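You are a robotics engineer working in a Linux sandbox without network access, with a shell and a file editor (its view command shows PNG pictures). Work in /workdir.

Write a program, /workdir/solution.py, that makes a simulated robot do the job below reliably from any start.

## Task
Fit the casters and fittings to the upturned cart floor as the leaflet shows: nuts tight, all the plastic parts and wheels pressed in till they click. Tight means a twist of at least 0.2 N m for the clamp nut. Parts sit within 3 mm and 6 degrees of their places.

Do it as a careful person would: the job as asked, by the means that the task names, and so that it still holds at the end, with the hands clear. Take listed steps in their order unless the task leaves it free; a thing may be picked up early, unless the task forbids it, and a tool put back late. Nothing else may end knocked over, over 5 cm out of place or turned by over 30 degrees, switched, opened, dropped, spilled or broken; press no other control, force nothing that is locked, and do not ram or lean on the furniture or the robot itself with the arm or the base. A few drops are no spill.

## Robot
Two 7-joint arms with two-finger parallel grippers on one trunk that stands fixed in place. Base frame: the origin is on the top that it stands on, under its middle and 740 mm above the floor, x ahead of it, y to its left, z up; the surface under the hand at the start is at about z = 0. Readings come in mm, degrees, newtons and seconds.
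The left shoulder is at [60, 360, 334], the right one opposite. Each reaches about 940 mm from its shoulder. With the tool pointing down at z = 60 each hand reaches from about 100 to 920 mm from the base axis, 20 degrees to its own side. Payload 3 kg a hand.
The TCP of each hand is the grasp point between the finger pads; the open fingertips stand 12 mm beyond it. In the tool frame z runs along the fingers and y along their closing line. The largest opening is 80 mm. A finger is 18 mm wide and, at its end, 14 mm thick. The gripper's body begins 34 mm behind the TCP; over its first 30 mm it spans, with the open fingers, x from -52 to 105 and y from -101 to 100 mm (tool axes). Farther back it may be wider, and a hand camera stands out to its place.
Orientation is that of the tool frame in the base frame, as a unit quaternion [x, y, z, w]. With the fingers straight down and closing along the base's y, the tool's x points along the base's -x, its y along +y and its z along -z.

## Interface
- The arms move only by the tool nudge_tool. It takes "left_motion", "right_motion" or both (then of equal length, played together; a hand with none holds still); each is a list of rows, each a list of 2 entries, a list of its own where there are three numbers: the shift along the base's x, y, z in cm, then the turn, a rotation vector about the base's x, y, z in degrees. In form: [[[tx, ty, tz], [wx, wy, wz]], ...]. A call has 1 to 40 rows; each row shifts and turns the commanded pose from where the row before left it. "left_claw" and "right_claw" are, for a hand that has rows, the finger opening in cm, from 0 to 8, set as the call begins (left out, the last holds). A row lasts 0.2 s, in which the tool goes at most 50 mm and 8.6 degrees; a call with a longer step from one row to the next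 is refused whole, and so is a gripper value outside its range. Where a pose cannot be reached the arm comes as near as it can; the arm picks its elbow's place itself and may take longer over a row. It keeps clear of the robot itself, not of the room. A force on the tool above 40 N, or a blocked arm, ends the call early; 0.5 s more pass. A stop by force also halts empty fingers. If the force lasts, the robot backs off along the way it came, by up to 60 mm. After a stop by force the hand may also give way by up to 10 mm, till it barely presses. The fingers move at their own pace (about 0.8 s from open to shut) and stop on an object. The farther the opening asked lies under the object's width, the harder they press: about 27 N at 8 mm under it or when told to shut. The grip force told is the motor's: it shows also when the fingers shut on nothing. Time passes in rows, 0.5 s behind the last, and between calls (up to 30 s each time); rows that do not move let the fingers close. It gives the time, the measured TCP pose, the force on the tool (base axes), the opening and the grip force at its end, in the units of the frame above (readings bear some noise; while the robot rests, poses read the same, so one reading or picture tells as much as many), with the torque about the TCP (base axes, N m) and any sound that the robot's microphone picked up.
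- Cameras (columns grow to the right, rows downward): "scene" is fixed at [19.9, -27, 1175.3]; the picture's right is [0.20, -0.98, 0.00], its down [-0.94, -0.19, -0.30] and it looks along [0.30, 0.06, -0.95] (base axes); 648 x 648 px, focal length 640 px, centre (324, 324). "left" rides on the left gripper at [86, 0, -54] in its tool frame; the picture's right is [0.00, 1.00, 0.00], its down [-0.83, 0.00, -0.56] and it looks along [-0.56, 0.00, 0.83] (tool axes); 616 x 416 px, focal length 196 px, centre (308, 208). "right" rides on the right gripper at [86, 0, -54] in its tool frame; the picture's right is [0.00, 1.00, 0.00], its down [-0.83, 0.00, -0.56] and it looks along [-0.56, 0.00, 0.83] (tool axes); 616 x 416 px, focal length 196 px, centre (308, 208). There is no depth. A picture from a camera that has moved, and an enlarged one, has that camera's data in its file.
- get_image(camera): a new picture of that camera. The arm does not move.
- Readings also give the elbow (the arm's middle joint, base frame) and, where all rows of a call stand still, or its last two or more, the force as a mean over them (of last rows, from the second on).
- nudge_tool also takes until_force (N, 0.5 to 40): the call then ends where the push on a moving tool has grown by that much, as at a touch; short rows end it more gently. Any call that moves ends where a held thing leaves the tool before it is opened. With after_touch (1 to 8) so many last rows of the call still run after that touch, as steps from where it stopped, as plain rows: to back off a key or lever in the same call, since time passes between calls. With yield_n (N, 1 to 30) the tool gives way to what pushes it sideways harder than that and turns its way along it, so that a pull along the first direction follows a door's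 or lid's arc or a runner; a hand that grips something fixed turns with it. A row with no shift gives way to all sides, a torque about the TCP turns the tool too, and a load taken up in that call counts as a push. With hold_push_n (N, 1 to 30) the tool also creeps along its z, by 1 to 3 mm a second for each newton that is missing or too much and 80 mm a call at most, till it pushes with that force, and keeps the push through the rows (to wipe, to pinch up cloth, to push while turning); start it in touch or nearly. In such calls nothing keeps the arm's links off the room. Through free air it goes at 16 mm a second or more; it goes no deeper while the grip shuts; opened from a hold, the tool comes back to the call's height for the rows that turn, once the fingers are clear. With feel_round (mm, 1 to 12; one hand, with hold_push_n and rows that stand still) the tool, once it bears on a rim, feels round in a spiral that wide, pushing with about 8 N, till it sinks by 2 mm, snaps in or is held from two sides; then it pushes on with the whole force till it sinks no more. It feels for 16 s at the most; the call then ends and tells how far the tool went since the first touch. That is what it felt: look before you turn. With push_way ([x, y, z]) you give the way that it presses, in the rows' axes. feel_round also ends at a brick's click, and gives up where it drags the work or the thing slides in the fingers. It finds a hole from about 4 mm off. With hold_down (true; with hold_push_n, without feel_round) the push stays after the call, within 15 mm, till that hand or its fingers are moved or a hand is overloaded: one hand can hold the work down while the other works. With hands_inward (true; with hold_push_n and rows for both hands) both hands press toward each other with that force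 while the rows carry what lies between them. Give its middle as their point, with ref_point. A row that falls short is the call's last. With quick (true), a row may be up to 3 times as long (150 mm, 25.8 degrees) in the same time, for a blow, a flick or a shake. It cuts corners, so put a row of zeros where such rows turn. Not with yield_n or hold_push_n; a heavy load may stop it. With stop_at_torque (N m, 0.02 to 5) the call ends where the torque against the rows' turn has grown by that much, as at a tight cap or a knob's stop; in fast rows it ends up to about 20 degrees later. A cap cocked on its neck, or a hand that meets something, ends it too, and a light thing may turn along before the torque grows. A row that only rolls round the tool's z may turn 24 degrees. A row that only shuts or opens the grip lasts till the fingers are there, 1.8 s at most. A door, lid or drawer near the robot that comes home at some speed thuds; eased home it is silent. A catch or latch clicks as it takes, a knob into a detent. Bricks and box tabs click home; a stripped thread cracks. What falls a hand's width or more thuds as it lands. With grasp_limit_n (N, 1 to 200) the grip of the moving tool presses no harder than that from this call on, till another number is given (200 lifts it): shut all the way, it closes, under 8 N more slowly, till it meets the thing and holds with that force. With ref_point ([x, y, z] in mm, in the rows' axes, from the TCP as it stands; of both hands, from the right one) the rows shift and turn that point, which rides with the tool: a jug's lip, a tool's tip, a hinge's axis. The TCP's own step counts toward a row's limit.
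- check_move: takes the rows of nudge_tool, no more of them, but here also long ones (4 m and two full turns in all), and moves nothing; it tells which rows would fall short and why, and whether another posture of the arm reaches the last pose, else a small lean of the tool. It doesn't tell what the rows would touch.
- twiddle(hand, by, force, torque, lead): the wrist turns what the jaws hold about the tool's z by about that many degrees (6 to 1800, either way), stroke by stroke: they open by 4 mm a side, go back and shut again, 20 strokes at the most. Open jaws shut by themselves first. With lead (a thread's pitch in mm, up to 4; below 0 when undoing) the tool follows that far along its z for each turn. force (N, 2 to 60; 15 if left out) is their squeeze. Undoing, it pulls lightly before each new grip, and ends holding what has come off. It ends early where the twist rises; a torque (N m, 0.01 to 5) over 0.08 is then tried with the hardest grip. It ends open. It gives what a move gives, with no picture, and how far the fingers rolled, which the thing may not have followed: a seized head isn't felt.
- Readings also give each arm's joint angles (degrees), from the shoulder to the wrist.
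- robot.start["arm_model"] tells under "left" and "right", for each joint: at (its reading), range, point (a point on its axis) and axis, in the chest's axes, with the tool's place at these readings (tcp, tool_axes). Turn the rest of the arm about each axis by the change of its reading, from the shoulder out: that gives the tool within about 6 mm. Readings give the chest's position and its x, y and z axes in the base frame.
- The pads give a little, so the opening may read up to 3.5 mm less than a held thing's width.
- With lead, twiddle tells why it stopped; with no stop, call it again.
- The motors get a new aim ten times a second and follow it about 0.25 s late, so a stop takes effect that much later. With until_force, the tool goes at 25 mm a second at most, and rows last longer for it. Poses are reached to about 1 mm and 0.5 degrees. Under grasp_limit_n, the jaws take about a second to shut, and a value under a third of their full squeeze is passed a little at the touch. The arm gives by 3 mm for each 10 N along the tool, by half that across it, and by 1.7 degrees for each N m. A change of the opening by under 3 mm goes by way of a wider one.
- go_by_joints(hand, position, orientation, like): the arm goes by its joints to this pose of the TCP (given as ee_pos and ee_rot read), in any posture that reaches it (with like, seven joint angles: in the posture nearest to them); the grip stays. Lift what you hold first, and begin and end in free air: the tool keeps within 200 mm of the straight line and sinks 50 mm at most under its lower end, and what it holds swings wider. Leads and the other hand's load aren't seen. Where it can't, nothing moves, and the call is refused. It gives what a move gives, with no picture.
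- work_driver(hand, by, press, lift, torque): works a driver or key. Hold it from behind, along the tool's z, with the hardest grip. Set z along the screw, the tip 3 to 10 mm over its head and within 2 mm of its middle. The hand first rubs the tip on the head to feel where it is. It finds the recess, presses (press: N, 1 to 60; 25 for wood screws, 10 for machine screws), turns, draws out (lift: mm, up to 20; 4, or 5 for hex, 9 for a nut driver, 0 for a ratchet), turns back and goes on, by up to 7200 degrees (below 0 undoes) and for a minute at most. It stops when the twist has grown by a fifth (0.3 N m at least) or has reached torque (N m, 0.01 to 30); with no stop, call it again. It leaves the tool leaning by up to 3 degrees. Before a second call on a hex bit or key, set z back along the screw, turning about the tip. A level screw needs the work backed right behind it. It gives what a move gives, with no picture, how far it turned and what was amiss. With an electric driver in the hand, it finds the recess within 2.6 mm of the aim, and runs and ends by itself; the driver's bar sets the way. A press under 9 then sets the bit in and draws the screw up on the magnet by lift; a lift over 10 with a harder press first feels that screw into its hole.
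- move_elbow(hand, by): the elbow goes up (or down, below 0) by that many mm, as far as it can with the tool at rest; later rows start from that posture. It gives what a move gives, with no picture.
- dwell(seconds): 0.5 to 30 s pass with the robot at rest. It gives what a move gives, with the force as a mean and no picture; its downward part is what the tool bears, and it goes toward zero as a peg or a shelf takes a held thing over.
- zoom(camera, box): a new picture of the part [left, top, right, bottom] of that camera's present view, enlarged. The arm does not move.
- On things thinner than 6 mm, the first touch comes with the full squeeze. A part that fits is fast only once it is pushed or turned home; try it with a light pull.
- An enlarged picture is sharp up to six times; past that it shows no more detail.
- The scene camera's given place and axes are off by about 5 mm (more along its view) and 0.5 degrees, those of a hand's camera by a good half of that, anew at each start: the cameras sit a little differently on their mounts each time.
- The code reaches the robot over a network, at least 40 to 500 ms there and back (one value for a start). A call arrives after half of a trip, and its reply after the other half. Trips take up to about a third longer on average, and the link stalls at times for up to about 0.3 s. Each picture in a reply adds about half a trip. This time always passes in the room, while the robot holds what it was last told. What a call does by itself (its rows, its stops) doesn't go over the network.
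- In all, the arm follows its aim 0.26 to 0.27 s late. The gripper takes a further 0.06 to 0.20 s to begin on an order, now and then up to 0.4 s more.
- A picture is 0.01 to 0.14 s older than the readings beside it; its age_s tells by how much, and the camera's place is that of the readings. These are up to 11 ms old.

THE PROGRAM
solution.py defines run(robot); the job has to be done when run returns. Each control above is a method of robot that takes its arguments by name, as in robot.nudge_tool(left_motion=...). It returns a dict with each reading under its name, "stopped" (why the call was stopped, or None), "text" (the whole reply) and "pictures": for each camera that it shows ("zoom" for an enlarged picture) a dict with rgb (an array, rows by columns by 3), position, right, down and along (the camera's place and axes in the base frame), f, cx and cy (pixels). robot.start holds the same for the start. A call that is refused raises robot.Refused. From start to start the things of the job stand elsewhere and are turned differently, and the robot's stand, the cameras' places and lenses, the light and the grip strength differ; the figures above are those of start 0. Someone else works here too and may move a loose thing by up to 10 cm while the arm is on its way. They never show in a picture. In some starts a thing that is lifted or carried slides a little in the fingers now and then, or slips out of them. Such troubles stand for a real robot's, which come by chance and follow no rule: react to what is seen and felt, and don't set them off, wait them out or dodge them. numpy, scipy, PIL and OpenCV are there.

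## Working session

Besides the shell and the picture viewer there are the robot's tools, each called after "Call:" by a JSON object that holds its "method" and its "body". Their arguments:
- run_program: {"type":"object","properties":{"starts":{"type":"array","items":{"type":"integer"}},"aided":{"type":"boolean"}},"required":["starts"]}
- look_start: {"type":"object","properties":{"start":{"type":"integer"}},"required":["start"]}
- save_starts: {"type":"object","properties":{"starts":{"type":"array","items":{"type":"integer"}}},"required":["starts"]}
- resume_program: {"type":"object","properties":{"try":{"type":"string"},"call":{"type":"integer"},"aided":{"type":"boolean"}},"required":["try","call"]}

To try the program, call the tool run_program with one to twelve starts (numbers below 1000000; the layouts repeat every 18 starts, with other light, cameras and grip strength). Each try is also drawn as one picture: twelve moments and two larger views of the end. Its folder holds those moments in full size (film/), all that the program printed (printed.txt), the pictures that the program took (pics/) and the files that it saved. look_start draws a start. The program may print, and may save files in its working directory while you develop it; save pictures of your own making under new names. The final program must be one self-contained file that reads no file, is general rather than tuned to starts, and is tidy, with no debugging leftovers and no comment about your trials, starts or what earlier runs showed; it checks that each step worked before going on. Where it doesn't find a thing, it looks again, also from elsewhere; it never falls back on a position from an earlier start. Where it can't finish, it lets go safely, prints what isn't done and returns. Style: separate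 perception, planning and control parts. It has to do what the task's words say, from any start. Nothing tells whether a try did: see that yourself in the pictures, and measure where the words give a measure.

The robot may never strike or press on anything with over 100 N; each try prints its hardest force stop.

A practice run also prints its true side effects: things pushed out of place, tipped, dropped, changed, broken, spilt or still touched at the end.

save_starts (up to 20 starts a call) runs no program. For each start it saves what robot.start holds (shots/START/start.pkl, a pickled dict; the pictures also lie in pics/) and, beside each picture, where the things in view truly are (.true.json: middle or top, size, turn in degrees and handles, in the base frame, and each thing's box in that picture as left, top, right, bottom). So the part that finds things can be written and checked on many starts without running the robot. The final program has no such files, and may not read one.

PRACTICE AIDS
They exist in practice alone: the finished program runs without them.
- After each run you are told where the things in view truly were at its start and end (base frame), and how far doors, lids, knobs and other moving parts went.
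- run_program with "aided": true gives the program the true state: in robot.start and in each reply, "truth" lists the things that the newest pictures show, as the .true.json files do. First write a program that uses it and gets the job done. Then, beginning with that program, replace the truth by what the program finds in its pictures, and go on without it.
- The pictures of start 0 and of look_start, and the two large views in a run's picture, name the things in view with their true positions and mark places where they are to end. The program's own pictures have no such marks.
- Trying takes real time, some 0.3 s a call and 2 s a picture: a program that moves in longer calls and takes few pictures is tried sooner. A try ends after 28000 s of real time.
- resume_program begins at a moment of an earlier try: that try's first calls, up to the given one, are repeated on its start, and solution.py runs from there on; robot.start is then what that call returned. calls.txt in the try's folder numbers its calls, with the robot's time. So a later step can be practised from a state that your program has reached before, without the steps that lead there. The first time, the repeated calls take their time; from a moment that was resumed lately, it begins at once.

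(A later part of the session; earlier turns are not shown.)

```bash
cd /workdir && cat src/30_planning.py
```

```text
# ======================================================================================================
# Planning
# ======================================================================================================

FINGER_POINTS, BODY_POINTS = surface(FINGER, 3.5), surface(HAND_BODY, 12)
PITCHES = (0, 10, -10, 20, -20, 30, -30, 40, -35, 50, 60, 70)
TALLEST_PART = 50.0
FITS = ((6.0, 4, 0), (3.5, 2, 5), (2.0, 1, 16))      # the play of each finger, the margin round it, the cost


def finger_points(opening, shut_to=None):
    """Points on both fingers, also where they sweep as they shut."""
    points = FINGER_POINTS + [0, opening / 2, 0]
    if shut_to is not None:
        points = np.r_[points, FINGER_POINTS[FINGER_POINTS[:, 1] < 1] + [0, shut_to / 2, 0]]
    return np.r_[points, points * [1, -1, 1]]


def between(start, end, shift_step, turn_step):
    """Evenly spaced poses after start, up to end."""
    step = step_between(start, end)
    count = max(1, int(np.ceil(max(norm(step[:3]) / shift_step, norm(step[3:]) / turn_step))))
    return [moved(start, step * (number + 1) / count) for number in range(count)]


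def traced(poses, shift_step, turn_step):
    return np.array([poses[0]] + [pose for start, end in zip(poses, poses[1:]) for pose in between(start, end, shift_step, turn_step)])


def thinned(poses):
    """As few of the poses as rows of full length allow."""
    steps = np.array([step_between(start, end) for start, end in zip(poses, poses[1:])])
    stride = max(1, int(1 / max(norm(steps[:, :3], axis=1).max() / 45, norm(steps[:, 3:], axis=1).max() / 8, 1e-3)))
    return poses[:0:-stride][::-1]


class Room:
    """A map of heights. What is clear of it can also come and go straight from above."""
    CORNER, SIZE = (-150, -950), (1100, 1900)

    def __init__(self, solids):
        triangles = np.concatenate(solids)
        heights = np.zeros(self.SIZE, np.float32)
        corners = ((triangles[..., :2] - self.CORNER)[..., ::-1] * 8).round().astype(np.int32)
        tops = triangles[..., 2].max(axis=1)
        for index in np.argsort(tops):
            cv2.fillConvexPoly(heights, corners[index], float(tops[index]), shift=3)
        self._maps = {0: heights}

    def heights(self, points, margin):
        """The highest thing within a margin of each point."""
        if margin not in self._maps:
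            square = round(0.41 * margin)
            self._maps[margin] = cv2.dilate(cv2.dilate(self._maps[0], np.ones((2 * square + 1,) * 2)),
                                            cv2.getStructuringElement(cv2.MORPH_CROSS, (3, 3)), iterations=margin - square)
        rows, columns = ((points[..., axis] + (0.5 - self.CORNER[axis])).astype(np.int32) for axis in (0, 1))
        return self._maps[margin].take(rows * self.SIZE[1] + columns, mode="clip")

    def clear(self, poses, points, margin, headroom):
        """Which of the poses keep all the points, given in the pose's frame, clear."""
        free = np.ones(len(poses), bool)
        poses, points = poses[:, :3].astype(np.float32), np.c_[points, np.ones(len(points))].astype(np.float32)
        for sample in (points[::32], points[::6], points):
            left = np.flatnonzero(free)
            for index in np.array_split(left, 1 + len(left) * len(sample) // 50000):
                world = (poses[index] @ sample.T).swapaxes(1, 2)
                free[index] = np.all(world[..., 2] > self.heights(world, margin) + headroom, axis=1)
        return free


ROBOT_ROOM = Room([lathe([(radius, 1500), (0, 1500)], x, y) for x, y, radius in ((60, 360, 103.5), (60, -360, 103.5), (0, 0, 35.5))])


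class Arm:
    """The kinematics of one arm. A posture is a row of seven joint angles."""
    EASY = np.array([0.0, 10.0, 0.0, 118.0, 0.0, 52.0, 0.0])

    def __init__(self, start, hand):
        model = start["arm_model"][hand]
        chest = frame(start["chest axes"], start["chest position"])
        self.at, (self.low, self.high) = np.array(model["at"]), np.array(model["range"], float).T
        self.axes, self.pivots = np.array(model["axis"]) @ chest[:3, :3].T, apply(chest, model["point"])
        self.tool = chest @ frame(model["tool_axes"], model["tcp"])
        self.twists = np.zeros((7, 4, 4))
        self.twists[:, :3, :3] = np.cross(np.eye(3), self.axes[:, None])
        self.twists[:, :3, 3] = np.cross(self.pivots, self.axes)

    def forward(self, postures):
        """The tool's pose, the joints' axes and the joints' pivots for each posture."""
        angles = np.radians(postures - self.at).T[..., None, None]
        twists = self.twists[:, None]
        links = np.stack(list(itertools.accumulate(np.eye(4) + np.sin(angles) * twists + (1 - np.cos(angles)) * twists @ twists,
                                                   np.matmul)), axis=1)
        lines = links[..., :3, :3] @ np.stack([self.axes, self.pivots], axis=2)
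        return links[:, -1] @ self.tool, lines[..., 0], lines[..., 1] + links[..., :3, 3]

    def solve(self, poses, seeds=None):
        """Postures with the elbow up that reach the poses, and the room (degrees) that each has to the nearest limit."""
        if seeds is None:
            seeds = np.tile(self.EASY, (len(poses), 1))
            bearing = heading((poses[:, :3, 3] - 200 * poses[:, :3, 2] - self.pivots[0]).T)
            seeds[:, 0] = bearing * np.sign(self.axes[0, 2])
            seeds[:, 6] = (heading(poses[:, :3, 1].T) - 90 - bearing) * np.sign(self.axes[6, 2])
        postures, middle = np.array(seeds, float), (self.low + self.high) / 2
        for _ in range(20):
            postures[:, :6] = np.clip(postures[:, :6], self.low[:6], self.high[:6])
            tools, axes, pivots = self.forward(postures)
            miss = np.c_[(poses - tools)[:, :3, 3] / 300, np.cross(tools[:, :3, :3], poses[:, :3, :3], axis=1).sum(axis=2) / 2][..., None]
            jacobian = np.concatenate([np.cross(axes, tools[:, None, :3, 3] - pivots) / 300, axes], axis=2).swapaxes(1, 2)
            drift = np.radians(middle - postures)[..., None] * np.array([0, 0, 0.3, 0, 0.05, 0, 0])[:, None]
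            step = drift + jacobian.swapaxes(1, 2) @ np.linalg.solve(jacobian @ jacobian.swapaxes(1, 2) + 1e-3 * np.eye(6),
                                                                     miss - jacobian @ drift)
            postures += np.degrees(step[..., 0] / np.maximum(1, np.abs(step).max(axis=1) / 0.35))
        postures[:, 6] = (postures[:, 6] - middle[6] + 180) % 360 + middle[6] - 180
        slack = np.minimum(postures - self.low, self.high - postures).min(axis=1)
        return postures, np.where(norm(miss[..., 0], axis=1) < 0.01, slack, -1)

    def clear(self, room, postures):
        """Which of the postures keep the forearm and the wrist clear."""
        tools, _, pivots = self.forward(postures)
        points = np.concatenate([np.linspace(pivots[:, 3], pivots[:, 5], 5, axis=1), apply(tools, [WRIST])], axis=1)
        return np.all(points[..., 2] > room.heights(points, 75) + 70, axis=1)


def grips_on(thing, holds):
    """The tool poses that take a thing by the holds, and what each costs for being shallow or off balance."""
    poses, costs = [np.zeros((0, 4, 4))], [np.zeros(0)]
    balance = apply(thing.pose, thing.kind.balance)
    for hold, side in itertools.product(holds, (1, -1)):
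        axis = side * thing.pose[:3, :3] @ hold.axis
        if abs(axis[2]) > 0.25:
            continue
        patch, down = apply(thing.pose, hold.patch), unit(axis * axis[2] - UP)
        for pitch in PITCHES:
            tool = frame([np.cross(axis, down), axis, down], patch.mean(axis=0)) @ turn(y=pitch)
            local = apply(inv(tool), patch)
            sideways = np.arange(-5, 6) * 4.0
            offsets = np.array([(x, 0, local[:, 2].min() + depth - FINGER_TIP) for depth in np.arange(3, 22, 1.5)
                                for x in sideways[np.abs(sideways) < np.abs(local[:, 0]).max() + 4.5]])
            x, _, z = np.moveaxis(local - offsets[:, None], -1, 0)
            touched = (np.abs(x) < PAD_HALF_WIDTH - 1) & (z > PAD_ROOT) & (z < FINGER_TIP - 0.4)
            count = np.maximum(touched.sum(axis=1), 1)
            contact = touched @ patch / count[:, None]
            good = count >= 0.24 * count.max()
            cost = (hold.cost + 5 * (count.max() / count - 1) + 0.5 * np.abs((touched * x).sum(axis=1) / count)
                    + 0.25 * norm((contact - balance)[:, :2], axis=1) + 0.02 * np.abs(offsets[:, 0]))
            tools = np.tile(tool, (len(offsets), 1, 1))
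            tools[:, :3, 3] = apply(tool, offsets)
            poses.append(tools[good])
            costs.append(cost[good])
    return np.concatenate(poses), np.concatenate(costs)


def lean_of(poses):
    return np.degrees(np.arccos(np.clip(-poses[..., 2, 2], -1, 1)))


@dataclass
class Goal:
    """The poses at which a part may be let go, with what each costs."""
    poses: np.ndarray
    costs: np.ndarray
    lean: float = 75.0                               # the most that the hand may lean there
    exact: bool = False                              # rules out the rough holds


@dataclass
class Transfer:
    """How a part is taken from where it lies to a target."""
    cost: float
    hand: str
    grip: np.ndarray                                 # the tool in the part's frame
    width: float
    play: float                                      # of each finger as the part is taken
    way_out: list                                    # where the part goes, in its own frame, before it can be lifted
    target: np.ndarray
    release_play: float


class Planner:
    def __init__(self, start):
        self.arms = {hand: Arm(start, hand) for hand in HANDS}
        self.region = np.ones(PLAN.shape[:2], bool)
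        self.surroundings = []
        self.shunned = []                            # (hand, pose) that turned out not to work
        self._postures, self._room = {}, (None, None)

    def set_table(self, region):
        """Takes note of the table, of the wall behind it and of the tables beside it, whose things are not looked at."""
        (_, right), (back, left) = PLAN[region].min(axis=0), PLAN[region].max(axis=0)
        self.region = region
        self.surroundings = [box((back + 20, 940), (-940, 940), (0, 900)),
                             box((0, 940), (left + 50, 940), (0, 125)), box((0, 940), (-940, right - 50), (0, 125))]

    def room(self, things):
        key = [(thing.kind, thing.pose.tobytes()) for thing in things]
        if key != self._room[0]:
            self._room = key, Room(self.surroundings + [thing.triangles for thing in things])
        return self._room[1]

    def reach_cost(self, hand, room, poses):
        """What it costs the arm to reach each pose from above; infinite where it can't."""
        if not len(poses):
            return np.zeros(0)
        keys = np.c_[poses[:, :3, 1:3].reshape(-1, 6) * 20, poses[:, :3, 3] / 25].round().astype(int)
        arm, keys = self.arms[hand], [(hand, key.tobytes()) for key in keys]
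        new = {key: pose for key, pose in zip(keys, poses) if key not in self._postures}
        if new:
            postures, slack = arm.solve(np.array(list(new.values())))
            slack = np.minimum(slack, arm.solve(shift(z=70) @ np.array(list(new.values())), postures)[1])
            self._postures.update(zip(new, np.c_[postures, slack]))
        solved = np.array([self._postures[key] for key in keys])
        postures, slack = solved[:, :7], solved[:, 7]
        costs = np.where((slack > 4) & arm.clear(room, postures),
                         0.02 * np.maximum(30 - slack, 0) ** 2 + 0.02 * np.abs(postures[:, [0, 2, 4]]).sum(axis=1), np.inf)
        to_other_arm = norm(apply(poses, [WRIST])[:, 0, :2] - self.arms[HANDS[hand == "left"]].pivots[0, :2], axis=1)
        costs += np.where(to_other_arm > 220, 0.15 * np.maximum(350 - to_other_arm, 0), np.inf)
        for other in [pose for name, pose in self.shunned if name == hand]:
            costs[(norm(rotation_of(poses @ inv(other)), axis=1) < 18) & (norm((poses - other)[:, :2, 3], axis=1) < 40)] += 40
        return costs

    @staticmethod
    def body_clear(room, poses):
        free = room.clear(poses, BODY_POINTS, 7, 4)
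        free[free] = ROBOT_ROOM.clear(poses[free], BODY_POINTS, 0, 0)
        return free

    def fit_cost(self, room, poses, width):
        """What it costs the hand to fit in at each pose, and the play that its fingers can have there."""
        costs, plays = np.full(len(poses), np.inf), np.zeros(len(poses))
        index = np.arange(len(poses))
        for number, (play, margin, cost) in enumerate(FITS[::-1]):
            index = index[room.clear(poses[index], finger_points(width + 2 * play, width), margin, 0.7 + margin / 2)]
            if number == 0:
                index = index[self.body_clear(room, poses[index])]
            costs[index], plays[index] = cost + 0.15 * lean_of(poses[index]), play
        return costs, plays

    def ways_out(self, thing, others):
        """The ways (lists of poses) by which a part can come from under the floor; one empty way if it lies free."""
        floor = next(other for other in others if other.kind is FLOOR)
        plate, points = Room([floor.triangles]), surface(thing.kind.shape.triangles, 4)
        if thing.middle[2] > FLOOR_TOP + 5 or plate.clear(thing.pose[None], points, 1, -3)[0]:
            return [[]]
        below = Room([other.triangles for other in others if other.triangles[..., 2].min() < FLOOR_UNDERSIDE])
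        ways = [[shift(*(length * direction)) @ thing.pose] for length in (6, 12, 20, 30, 45, 60, 80, 110, 150)
                for direction in circle(1, 0)]
        hole = floor.pose[:3, 3]
        for side in (1, -1) if norm((thing.middle - hole)[:2]) < HOLE_RADIUS else ():
            reach = thing.kind.shape.corners[:, 1].max()
            end = shift(*(hole - thing.middle)[:2]) @ thing.pose @ shift(y=-side * (reach + 8))
            way = [shift(z=angle / 30) @ end @ turn(x=side * angle) @ shift(y=side * reach) for angle in range(0, 41, 8)]
            ends = apply(way[-1], [(0, -reach, 1), (0, reach, 1)])
            ways.append(way + [shift(*(hole - ends.mean(axis=0))[:2]) @ way[-1]])

        def passes(way):
            world = apply(traced([thing.pose] + way, 4, 4), points)
            under = (world[..., 2] < FLOOR_UNDERSIDE + 0.5) | (world[..., 2] > plate.heights(world, 0) - 1)
            bumps = np.sum(~under | (world[..., 2] < below.heights(world, 1) - 2), axis=1)
            return bumps[-1] == 0 and bumps.max() <= bumps[0]
        ends_free = plate.clear(np.array([way[-1] for way in ways]), points, 3, -3)
        return list(itertools.islice((way for way, free in zip(ways, ends_free) if free and passes(way)), 4)) or [[]]

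    def transfer(self, thing, others, goal, favoured=None, limit=np.inf):
        """The cheapest Transfer of a part to a goal, if there is one that costs less than the limit."""
        room, itself = self.room(others), Room([thing.triangles])
        ways, best = self.ways_out(thing, others), None
        holds = [hold for hold in thing.kind.holds if not (hold.rough and goal.exact)]
        for width in sorted({hold.width for hold in holds}):
            picks, costs = grips_on(thing, [hold for hold in holds if hold.width == width])
            least = costs + 0.15 * lean_of(picks)
            for chunk in np.array_split(np.argsort(least), 1 + len(costs) // 500):
                if not len(chunk) or least[chunk[0]] > limit - 3:
                    break
                chunk = chunk[itself.clear(picks[chunk], finger_points(width + 12, width + 7), 1, 1)
                              & itself.clear(picks[chunk], BODY_POINTS, 7, 3)]
                for plan in self._pair(thing, room, picks[chunk], costs[chunk], width, ways, goal):
                    plan.cost += 3 * (plan.hand != favoured)
                    if plan.cost < limit:
                        best, limit = plan, plan.cost
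        return best

    def _pair(self, thing, room, picks, costs, width, ways, goal):
        """For each hand, the best combination of one of the picks with one of the goal's poses."""
        fit, plays = self.fit_cost(room, picks, width)
        grips, way_numbers = inv(thing.pose) @ picks, np.full(len(picks), -1)
        for number, way in enumerate(ways):
            index = np.flatnonzero(np.isfinite(fit) & (way_numbers < 0))
            for pose in traced([thing.pose] + way, 6, 6)[1:]:
                tools = pose @ grips[index]
                index = index[room.clear(tools, finger_points(width), 2, 0.7) & self.body_clear(room, tools)]
            way_numbers[index] = number
        for hand in HANDS:
            index = np.flatnonzero(way_numbers >= 0)
            pick_costs = costs[index] + fit[index] + 2 * way_numbers[index] + self.reach_cost(hand, room, picks[index])
            index, pick_costs = index[np.isfinite(pick_costs)], pick_costs[np.isfinite(pick_costs)]
            places = (goal.poses @ grips[index, None]).reshape(-1, 4, 4)
            totals = (pick_costs[:, None] + goal.costs).ravel()
            usable = np.flatnonzero((lean_of(places) < goal.lean) & (np.abs(places[:, 2, 1]) < 0.3))
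            place_costs, release_plays = self.fit_cost(room, places[usable], width)
            place_costs[np.isfinite(place_costs)] += self.reach_cost(hand, room, places[usable][np.isfinite(place_costs)])
            if np.isfinite(place_costs).any():
                best = np.argmin(totals[usable] + place_costs)
                pick, target = index[usable[best] // len(goal.poses)], goal.poses[usable[best] % len(goal.poses)]
                yield Transfer(totals[usable[best]] + place_costs[best], hand, grips[pick], width, plays[pick],
                               [inv(thing.pose) @ pose for pose in ways[way_numbers[pick]]], target, release_plays[best])

    def resting_places(self, thing, others, rest, away_from=None):
        """Poses in one way of lying, on the roomiest parts of the table near a part."""
        room, kind = self.room(others), thing.kind
        spare = ndimage.distance_transform_edt(self.region & (room.heights(PLAN, 2) < 1)) * PLAN_STEP
        worth = (np.minimum(spare, 110) - 0.03 * norm(PLAN - thing.middle[:2], axis=2)
                 - 0.3 * np.maximum(np.abs(PLAN[..., 0] - 450) - 130, 0))
        if away_from is not None:
            worth[norm(PLAN - away_from[:2], axis=2) < 250] = -np.inf
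        poses = []
        for _ in range(6):
            spot = PLAN[np.unravel_index(worth.argmax(), worth.shape)]
            worth[norm(PLAN - spot, axis=2) < 70] = -np.inf
            period = kind.period(kind.rests[rest])
            poses += [shift(*spot) @ turn(z=yaw) @ kind.rests[rest] for yaw in range(0, period, 45)]
        return np.array(poses)[room.clear(np.array(poses), kind.shape.skin, 15, -1)]

    @staticmethod
    def set_down(kind, places):
        """The goal of leaving a part at one of the places. On its side it may be let go aslant and drop flat."""
        poses, costs = [], []
        for number, place in enumerate(places):
            for yaw, slant in itertools.product((0, 15, -15), (0, 22, -22)) if kind.lie(place) else [(0, 0)]:
                pose = moved(place @ turn(x=slant), np.r_[0, 0, 0, 0, 0, yaw])
                pose[2, 3] -= apply(pose, kind.shape.corners)[:, 2].min()
                poses += list(pose @ kind.likes)
                costs += [0.3 * number + 0.3 * abs(slant)] * len(kind.likes)
        return Goal(np.array(poses), np.array(costs))

    def next_move(self, thing, others, goal, favoured=None):
        """(Transfer, whether it ends at the goal). Where the direct way is poor or shut, it leads to a stopover."""
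        kind, goals = thing.kind, [goal]
        plan = self.transfer(thing, others, goal, favoured)
        if plan and plan.cost < 42:
            return plan, True
        limit, direct = plan.cost - 10 if plan else np.inf, plan
        for rest in (0, 2)[:1 + (kind.lie(thing.pose) > 0)]:
            good = list(itertools.islice((place for place in self.resting_places(thing, others, rest) if any(
                self.transfer(Thing(kind, place), others, each, limit=min(limit, 42)) for each in goals)), 4))
            if good:
                goals.append(self.set_down(kind, good))
                plan = self.transfer(thing, others, goals[-1], favoured, limit + 10)
                if plan:
                    return plan, False
        return direct, True

    def move_aside(self, thing, others, away_from=None, favoured=None):
        """A Transfer that takes a part out of the way, or None."""
        for rest in sorted({0, thing.kind.lie(thing.pose)}):
            places = self.resting_places(thing, others, rest, away_from)
            plan = self.transfer(thing, others, self.set_down(thing.kind, places), favoured) if len(places) else None
            if plan:
                return plan
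        return None

    def put_down(self, hand, thing, others, grip, width):
        """Tool poses at which a hand can leave the part that it holds on the table, the best first."""
        room, places = self.room(others), [*self.resting_places(thing, others, thing.kind.lie(thing.pose))]
        tools = self.set_down(thing.kind, places).poses.reshape(-1, 4, 4) @ grip
        tools = tools[(lean_of(tools) < 75) & (np.abs(tools[:, 2, 1]) < 0.3)]
        costs = self.fit_cost(room, tools, width)[0] + self.reach_cost(hand, room, tools)
        return [tools[index] for index in np.argsort(costs)[:3] if np.isfinite(costs[index])]

    def blockers(self, thing, others, goal):
        """The loose parts that have to go before a part can be moved on."""
        def possible(gone):
            return self.next_move(thing, [other for other in others if other not in gone], goal)[0]
        distances = {other: min(norm(other.middle - place) for place in (thing.middle, goal.poses[0, :3, 3]))
                     - other.kind.shape.radius for other in others if other.kind in PARTS and not other.fitted}
        gone = sorted((other for other in distances if distances[other] < 150), key=distances.get)
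        if not possible(gone):
            return []
        for other in gone[::-1]:
            if possible([each for each in gone if each is not other]):
                gone.remove(other)
        return gone

    def fits(self, things, pose, width):
        """Whether there is just room for a hand that holds something of that width."""
        room = self.room(things)
        return room.clear(pose[None], finger_points(width + 2), 0, 0)[0] and room.clear(pose[None], BODY_POINTS, 3, 2)[0]

    def stance(self, things, poses, costs, opening, margin, favoured, hands=HANDS):
        """(hand, pose) for the cheapest of the poses that an empty hand can take."""
        room = self.room(things)
        free = room.clear(poses, finger_points(opening), margin, margin / 2) & self.body_clear(room, poses)
        totals = np.array([costs[free] + self.reach_cost(hand, room, poses[free]) + 5 * (hand != favoured) for hand in hands])
        if not np.isfinite(totals).any():
            raise Trouble("there is no room for the hand")
        hand, best = np.unravel_index(totals.argmin(), totals.shape)
        return hands[hand], poses[free][best]

    def routes(self, hand, things, posture, start, goal, points):
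        """Ways over everything from above start to above goal, the lowest first.

        They lie between the straight line and the arc that the tool makes when all the joints turn evenly.
        """
        arm, room = self.arms[hand], self.room(things)
        points, seeds = np.r_[points, BODY_POINTS], np.array([posture, arm.solve(goal[None])[0][0]])
        for level, straightness in itertools.product((0, 70, 85, 100, 115, 135, 170, 220, 280, 350, 420), (0.7, 0.3, 0)):
            ends = np.array([shift(z=max(level - pose[2, 3], 0)) @ pose for pose in (start, goal)])
            postures = np.linspace(*arm.solve(ends, seeds)[0], 25)
            poses = arm.forward(postures)[0]
            poses[:, :3, 3] += (np.linspace(*ends[:, :3, 3], 25) - poses[:, :3, 3]) * [straightness, straightness, 1]
            poses[[0, -1]] = ends
            high = norm(ends[0, :2, 3] - ends[1, :2, 3]) < 40 or apply(poses, points)[..., 2].min() > TALLEST_PART + 5
            if high and room.clear(poses, points, 12, 10).all():
                postures, slack = arm.solve(poses, postures)
                if slack[1:].min() > 0 and arm.clear(room, postures).all():
                    yield poses
```

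```bash
cd /workdir && cat src/40_control.py dev/harness.py dev/cpl.py
```

```text
# ======================================================================================================
# Control
# ======================================================================================================

STILL = [[0.0, 0.0, 0.0], [0.0, 0.0, 0.0]]


class Link:
    """The robot, with its newest readings and the sounds heard since they were last cleared."""

    def __init__(self, robot):
        self.robot, self.readings, self.heard = robot, robot.start, ""

    @property
    def clicked(self):
        return "snap" in self.heard or "click" in self.heard

    def call(self, control, **arguments):
        try:
            reply = getattr(self.robot, control)(**arguments)
        except self.robot.Refused as refusal:
            raise Trouble(f"{control} was refused: {refusal}") from refusal
        if "left_ee_pos" in reply:
            self.readings = reply
            self.heard += reply.get("heard") or ""
        return reply


def rows_along(poses):
    steps = (step_between(start, end) for start, end in zip(poses, poses[1:]))
    return [[(step[:3] / 10).tolist(), step[3:].tolist()] for step in steps]


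class Hand:
    """One arm with its gripper and its camera."""

    def __init__(self, link, name):
        self.link, self.name, self.mount = link, name, Mount()
        self.lens = link.robot.start["pictures"][name]

    def read(self, what):
        return np.array(self.link.readings[f"{self.name}_{what}"], float)

    @property
    def pose(self):
        return frame(Rotation.from_quat(self.read("ee_rot")).as_matrix().T, self.read("ee_pos"))

    @property
    def opening(self):
        return float(self.read("gripper_width"))

    @property
    def yaw(self):
        return heading(self.pose[:3, 1]) - 90

    def play(self, rows, opening=None, **options):
        """Plays the rows; gives the reason if they were stopped."""
        if opening is not None:
            options[f"{self.name}_claw"] = float(np.clip(opening, 0, 80)) / 10
        for first in range(0, len(rows), 40):
            stopped = self.link.call("nudge_tool", **{f"{self.name}_motion": rows[first:first + 40]}, **options)["stopped"]
            if stopped:
                return stopped
        return None

    def rows_to(self, poses, shift_step=45.0, turn_step=8.0):
        return rows_along(traced([self.pose, *poses], shift_step, turn_step))

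    def reaches(self, poses):
        rows = rows_along([self.pose, *poses])
        return "would fall short" not in self.link.call("check_move", **{f"{self.name}_motion": rows})["text"]

    def can_take(self, pose):
        """Whether any posture of the arm reaches a pose."""
        return "no clear posture" not in self.link.call("check_move", **{f"{self.name}_motion": rows_along([self.pose, pose])})["text"]

    def holds(self, width=None):
        """Whether the fingers are shut on something, of about that width if one is given."""
        return self.opening > 0.8 and self.read("gripper_force") > 5 and (width is None or -6 < self.opening - width < 3)

    def height_over(self, pose):
        return self.pose[2, 3] - pose[2, 3]

    def move(self, *poses, speed=45.0, **options):
        """Goes through the poses; anything that keeps the tool from the last of them is Trouble."""
        for way in (poses, poses[-1:]):
            stopped = self.play(self.rows_to(way, speed), **options)
            miss = step_between(self.pose, poses[-1])
            if stopped or norm(miss[:3]) > 20:
                break
            if norm(miss[:3]) < 5 and norm(miss[3:]) < 3:
                return
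        raise Trouble(f"the {self.name} hand didn't get there: {stopped or 'it fell short'}")

    def settle(self, pose, point=(0, 0, 0), tolerance=0.7):
        """Brings a point of the tool's frame to where a pose puts it.

        The arm moves in steps of about a millimetre; a short lift and return takes out a part of a step by chance.
        """
        for _ in range(7):
            twist = step_between(self.pose, pose)[3:]
            twist[np.abs(twist) < 0.5] = 0
            miss = apply(pose, point) - apply(moved(self.pose, np.r_[0, 0, 0, twist]), point)
            if norm(miss[:2]) < tolerance and abs(miss[2]) < 1.2 and not twist.any():
                break
            step = np.r_[np.round(miss / 1.1), twist]
            lift = shift(z=0 if step.any() else 3)
            self.play(self.rows_to([lift @ self.pose, moved(self.pose, step)], 2, 3))

    def lower(self, pose, force, speed=5.0):
        """Goes toward a pose until it meets something; gives the height that is left."""
        self.play(self.rows_to([pose], speed), until_force=force)
        return self.height_over(pose)

    def push_down(self, force, seconds, **options):
        self.play([STILL] * round(seconds / 0.2), hold_push_n=force, push_way=[0, 0, -1], **options)

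    def rub(self, direction, force):
        """Slides 2 mm to and fro while pushing down."""
        rows = [[(0.05 * way * direction).tolist(), STILL[1]] for way in [1] * 4 + [-1] * 8 + [1] * 4]
        self.play(rows, hold_push_n=force, push_way=[0, 0, -1])

    def twist(self, torque):
        """Shuts the fingers and turns them clockwise, a little at a time; gives the highest twist (N m) that they met."""
        self.grip(0)
        highest = 0.0
        for _ in range(6):
            self.play([[STILL[0], [0.0, 0.0, -1.0]]] * 3 + [STILL] * 2)
            highest = max(highest, self.read("moment")[2])
            if highest >= torque:
                break
        return highest

    def grip(self, opening):
        self.play([STILL], opening)
        return self.opening

    def picture(self):
        return View(self.link.call("get_image", camera=self.name)["pictures"][self.name], self.mount, self.opening)

    def close_up(self, point, radius):
        """An enlarged picture of what lies within a radius of a point."""
        x, y, depth = apply(inv(self.pose @ CAMERA_IN_TOOL), point)
        size = np.array(self.lens["rgb"].shape[1::-1])
        half = size / 2 * np.clip(2 * self.lens["f"] * radius / max(depth, 1) / size[1], 1 / 6, 1)
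        middle = np.clip(size / 2 + self.lens["f"] * np.array([x, y]) / max(depth, 1), half, size - half)
        reply = self.link.call("zoom", camera=self.name, box=np.r_[middle - half, middle + half].round().astype(int).tolist())
        return View(reply["pictures"]["zoom"], self.mount, self.opening)


def move_both(hands, poses):
    """Takes both hands straight to their poses at once."""
    steps = [step_between(hand.pose, pose) for hand, pose in zip(hands, poses)]
    count = int(max(max(norm(step[:3]) / 45, norm(step[3:]) / 8) for step in steps)) + 1
    rows = {f"{hand.name}_motion": [[(step[:3] / 10 / count).tolist(), (step[3:] / count).tolist()]] * count + [STILL] * 2
            for hand, step in zip(hands, steps)}
    stopped = hands[0].link.call("nudge_tool", **rows, left_claw=8, right_claw=8)["stopped"]
    if stopped:
        raise Trouble(f"the hands were stopped: {stopped}")

# ---- development harness ----
import pickle, time, traceback, os, re, glob
np.set_printoptions(precision=2, suppress=True, linewidth=250)
KINDS = {k.name: k for k in PARTS + (FLOOR, BATTENS, STUDS_AND_LABEL, LEAFLET, CARTON, BLOCK, STRIPS, ARM_FOOT, POST_FOOT)}
class D: n = 0; t0 = time.time(); log = None; views = 0; t = 0
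def dlog(*a):
    D.log.write(f"[{D.n} t{D.t:.0f} r{time.time()-D.t0:.0f}] " + ' '.join(str(x) for x in a) + '\n'); D.log.flush()
def yp(T): return f"({T[0,3]:.1f},{T[1,3]:.1f},{T[2,3]:.1f} y{(heading(T[:3,1])+90)%360-180:.1f} p{np.degrees(np.arctan2(T[2,0],-T[2,2])):.1f})"
def fmt(x):
    if isinstance(x, Thing): return f"{x.kind.name}@{x.middle.round(1)}L{x.kind.lie(x.pose)}"
    if isinstance(x, Transfer): return f"<{x.hand} c{x.cost:.0f} w{x.width} p{x.play},{x.release_play} o{len(x.way_out)} to{yp(x.target@x.grip)}>"
    if isinstance(x, np.ndarray) and x.shape == (4, 4): return yp(x)
    if isinstance(x, (Kind, Hand)): return x.name
    if isinstance(x, (float, np.floating)): return f"{x:.2f}"
    if isinstance(x, (tuple, list)) and len(x) < 7: return '[' + ','.join(fmt(y) for y in x) + ']'
    if isinstance(x, (int, str, bool, np.bool_, type(None))) or isinstance(x, np.ndarray) and x.size < 8: return str(x)
    return '.'
def trace(owner, name, before=False):
    f = getattr(owner, name) if owner else globals()[name]
    def g(*a, **k):
        args = ','.join(fmt(x) for x in a[1 if owner else 0:])
        if before: dlog('>', name, args)
        try: r = f(*a, **k)
        except Trouble as e:
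            dlog('!', name, 'TROUBLE', e); raise
        if not before: dlog('=', name, args, '->', fmt(r))
        return r
    if owner: setattr(owner, name, g)
    else: globals()[name] = g
class Proxy:
    def __init__(s, robot): s.r = robot; s.start = robot.start; s.Refused = robot.Refused
    def __getattr__(s, name):
        def call(**k):
            D.n += 1
            try: r = getattr(s.r, name)(**k)
            except s.Refused as e:
                dlog('REFUSED', name, e); raise
            D.t = r.get('time_s', D.t)
            o = {a: b for a, b in k.items() if not a.endswith('motion') and a not in ('position', 'orientation', 'like', 'push_way', 'box')}
            h = k.get('hand') or ('left' if 'left_motion' in k else 'right')
            if 'left_ee_pos' in r:
                T = frame(Rotation.from_quat(r[h+'_ee_rot']).as_matrix().T, r[h+'_ee_pos'])
                rows = k.get(h+'_motion', []); tot = np.sum([x[0] for x in rows], axis=0)*10 if rows else ''
                extra = [l for l in r['text'].split('\n') if l.strip() and not re.match(r'\s*(left_|right_|chest |time_s|heard|(left|right) joints allow)', l) and l != r['stopped']]
                dlog('  ', name[:5], h[0], len(rows), tot, o or '', yp(T), 'F', r[h+'_contact_force'], 'M', r[h+'_moment'], 'w', r[h+'_gripper_width'], ('TOUCH' + r['stopped'][14:18] if 'as much as was asked' in r['stopped'] else r['stopped']) if r['stopped'] else '', ' | '.join(extra)[:400],
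                     {a: b for a, b in r.items() if not a.startswith(('left', 'right', 'chest', 'time_s', 'text', 'truth', 'pictures', 'stopped'))} or '')
            elif name == 'check_move':
                if 'every row is in reach' not in r['text']: dlog('   check', h, r['text'][:300].replace('\n', ' '))
            return r
        return call
_init = View.__init__
def _view(s, picture, mount, opening):
    _init(s, picture, mount, opening); s.id = D.n
    if D.log: pickle.dump((picture, mount.error, mount.table_colour, opening), open(f'v{D.n}.pkl', 'wb')); dlog('   view', D.n)
View.__init__ = _view
def checkpoint(job):
    pickle.dump(dict(things=[(t.kind.name, t.pose, t.fitted) for t in job.things], floor=job.floor, active=job.active, region=np.packbits(job.planner.region),
                     mounts={n: (h.mount.error, h.mount.table_colour) for n, h in job.hands.items()}, n=D.n, start={k: v for k, v in job.link.robot.start.items() if k != 'pictures'},
                     lens={n: dict(h.lens, rgb=np.zeros(h.lens['rgb'].shape[:2]+(0,))) for n, h in job.hands.items()}, readings=job.link.readings), open(f'cp{D.n}.pkl', 'wb'))
def restore(robot, path):
    c = pickle.load(open(path, 'rb')); robot.start = dict(c['start'], pictures=c['lens']); job = Job(robot); D.n = c['n']
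    job.things = [Thing(KINDS[a], b, f) for a, b, f in c['things']]; job.floor = c['floor']; job.active = c['active']; job.link.readings = c['readings']
    job.planner.set_table(np.unpackbits(c['region'])[:PLAN.shape[0]*PLAN.shape[1]].reshape(PLAN.shape[:2]) > 0)
    for n, (e, tc) in c['mounts'].items(): job.hands[n].mount.set(e); job.hands[n].mount.table_colour = tc
    return job
_advance = Job.advance
def _adv(s, kind, seat):
    checkpoint(s); dlog('CP', kind.name, seat[:3, 3])
    if STOP and kind.name in STOP: raise SystemExit
    return _advance(s, kind, seat)
Job.advance = _adv
_fih = find_in_hand
def find_in_hand(view, kind, expected):
    r = _fih(view, kind, expected); d = step_between(expected, r[1]); d[:3] = apply(r[1], kind.shape.middle) - apply(expected, kind.shape.middle)
    pickle.dump((kind.name, expected, r[1]), open(f'h{view.id}.pkl', 'wb')); dlog('= in_hand', kind.name, f'q{r[0]:.2f}', d); return r
_near = Search.near
def _nr(s, point, radius, heights=(0.0,)):
    r = _near(s, point, radius, heights)
    if len(s.views) == 1: dlog('= near', s.kind.name, f'q{r[0]:.2f}', r[1] is not None and fmt(Thing(s.kind, r[1])), 'was', np.round(point, 1))
    return r
Search.near = _nr
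for n in ('fit', 'set_aside', 'press', 'ease', 'take_stock', 'look_at', 'insert', 'recover', 'survey', 'tighten', 'unload'):
    if hasattr(Job, n): trace(Job, n, True)
for n in ('find_parts', 'calibrate'): trace(None, n)
_print = print
def print(*a):
    _print(*a)
    if D.log: dlog('PRINT', *a)
if QUICK:
    def _tight(s, seat):
        s.reach_for(seat[:3, 3] + NUT_GRIP * UP, range(0, 360, 15), 39, 0)
        s.link.call("twiddle", hand=s.hand.name, by=120, force=25, lead=1.0, torque=0.3)
        s.hand.move(shift(z=45) @ s.hand.pose, speed=15, until_force=12)
    Job.tighten = _tight
def run(robot):
    D.log = open('log.txt', 'w'); robot = Proxy(robot); cv2.setNumThreads(1)
    job = restore(robot, RESUME) if RESUME else Job(robot)
    try: (globals().get('experiment') or Job.work)(job); job.finish()
    except SystemExit: pass
    except Exception as e: print('EXC', repr(e)); dlog(traceback.format_exc())
    dlog('mounts', [h.mount.error for h in job.hands.values()])
    print('fitted', sum(t.fitted for t in job.things), 'calls', D.n, f'sim {D.t:.0f} real {time.time()-D.t0:.0f}')
# load the dev build offline with a checkpoint:  from cpl import *; job=cp('014_start2',107)
import subprocess,glob,pickle,types,sys
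_s=''.join(open(f).read() for f in sorted(glob.glob('/workdir/src/*.py')))+"\nQUICK=False\nRESUME=None\nSTOP=None\n"+open('/workdir/dev/harness.py').read()
exec(compile(_s,'sol','exec'),globals())
def dlog(*a): print(*a)
def rd(run): return glob.glob(f'/workdir/runs/{run}*')[0]
def cp(run,n): return restore(types.SimpleNamespace(), f'{rd(run)}/cp{n}.pkl')
def vw(run,n,mount=None):
    p,e,tc,o=pickle.load(open(f'{rd(run)}/v{n}.pkl','rb')); m=mount or Mount()
    if not mount: m.set(e); m.table_colour=tc
    return View(p,m,o)
def draw(view,items,scale=1):
    im=cv2.resize(view.rgb,None,fx=scale,fy=scale,interpolation=cv2.INTER_CUBIC)
    for (shape,pose),c in zip(items,itertools.cycle([(255,0,0),(0,200,0),(0,0,255),(255,0,255)])):
        for x,y in (view.project(apply(pose,visible_edges(view,shape,pose)[0]))+.5)*scale-.5: cv2.circle(im,(int(round(x)),int(round(y))),0 if scale==1 else 1,c,-1)
    return im
def show(ims,cols=2,name='a'):
    h=max(i.shape[0] for i in ims); w=max(i.shape[1] for i in ims); rows=-(-len(ims)//cols); out=np.zeros((rows*h,cols*w,3),np.uint8)
    for k,i in enumerate(ims): out[k//cols*h:k//cols*h+i.shape[0],k%cols*w:k%cols*w+i.shape[1]]=i
    cv2.imwrite(f'/workdir/view/{name}.png',out[...,::-1])
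```

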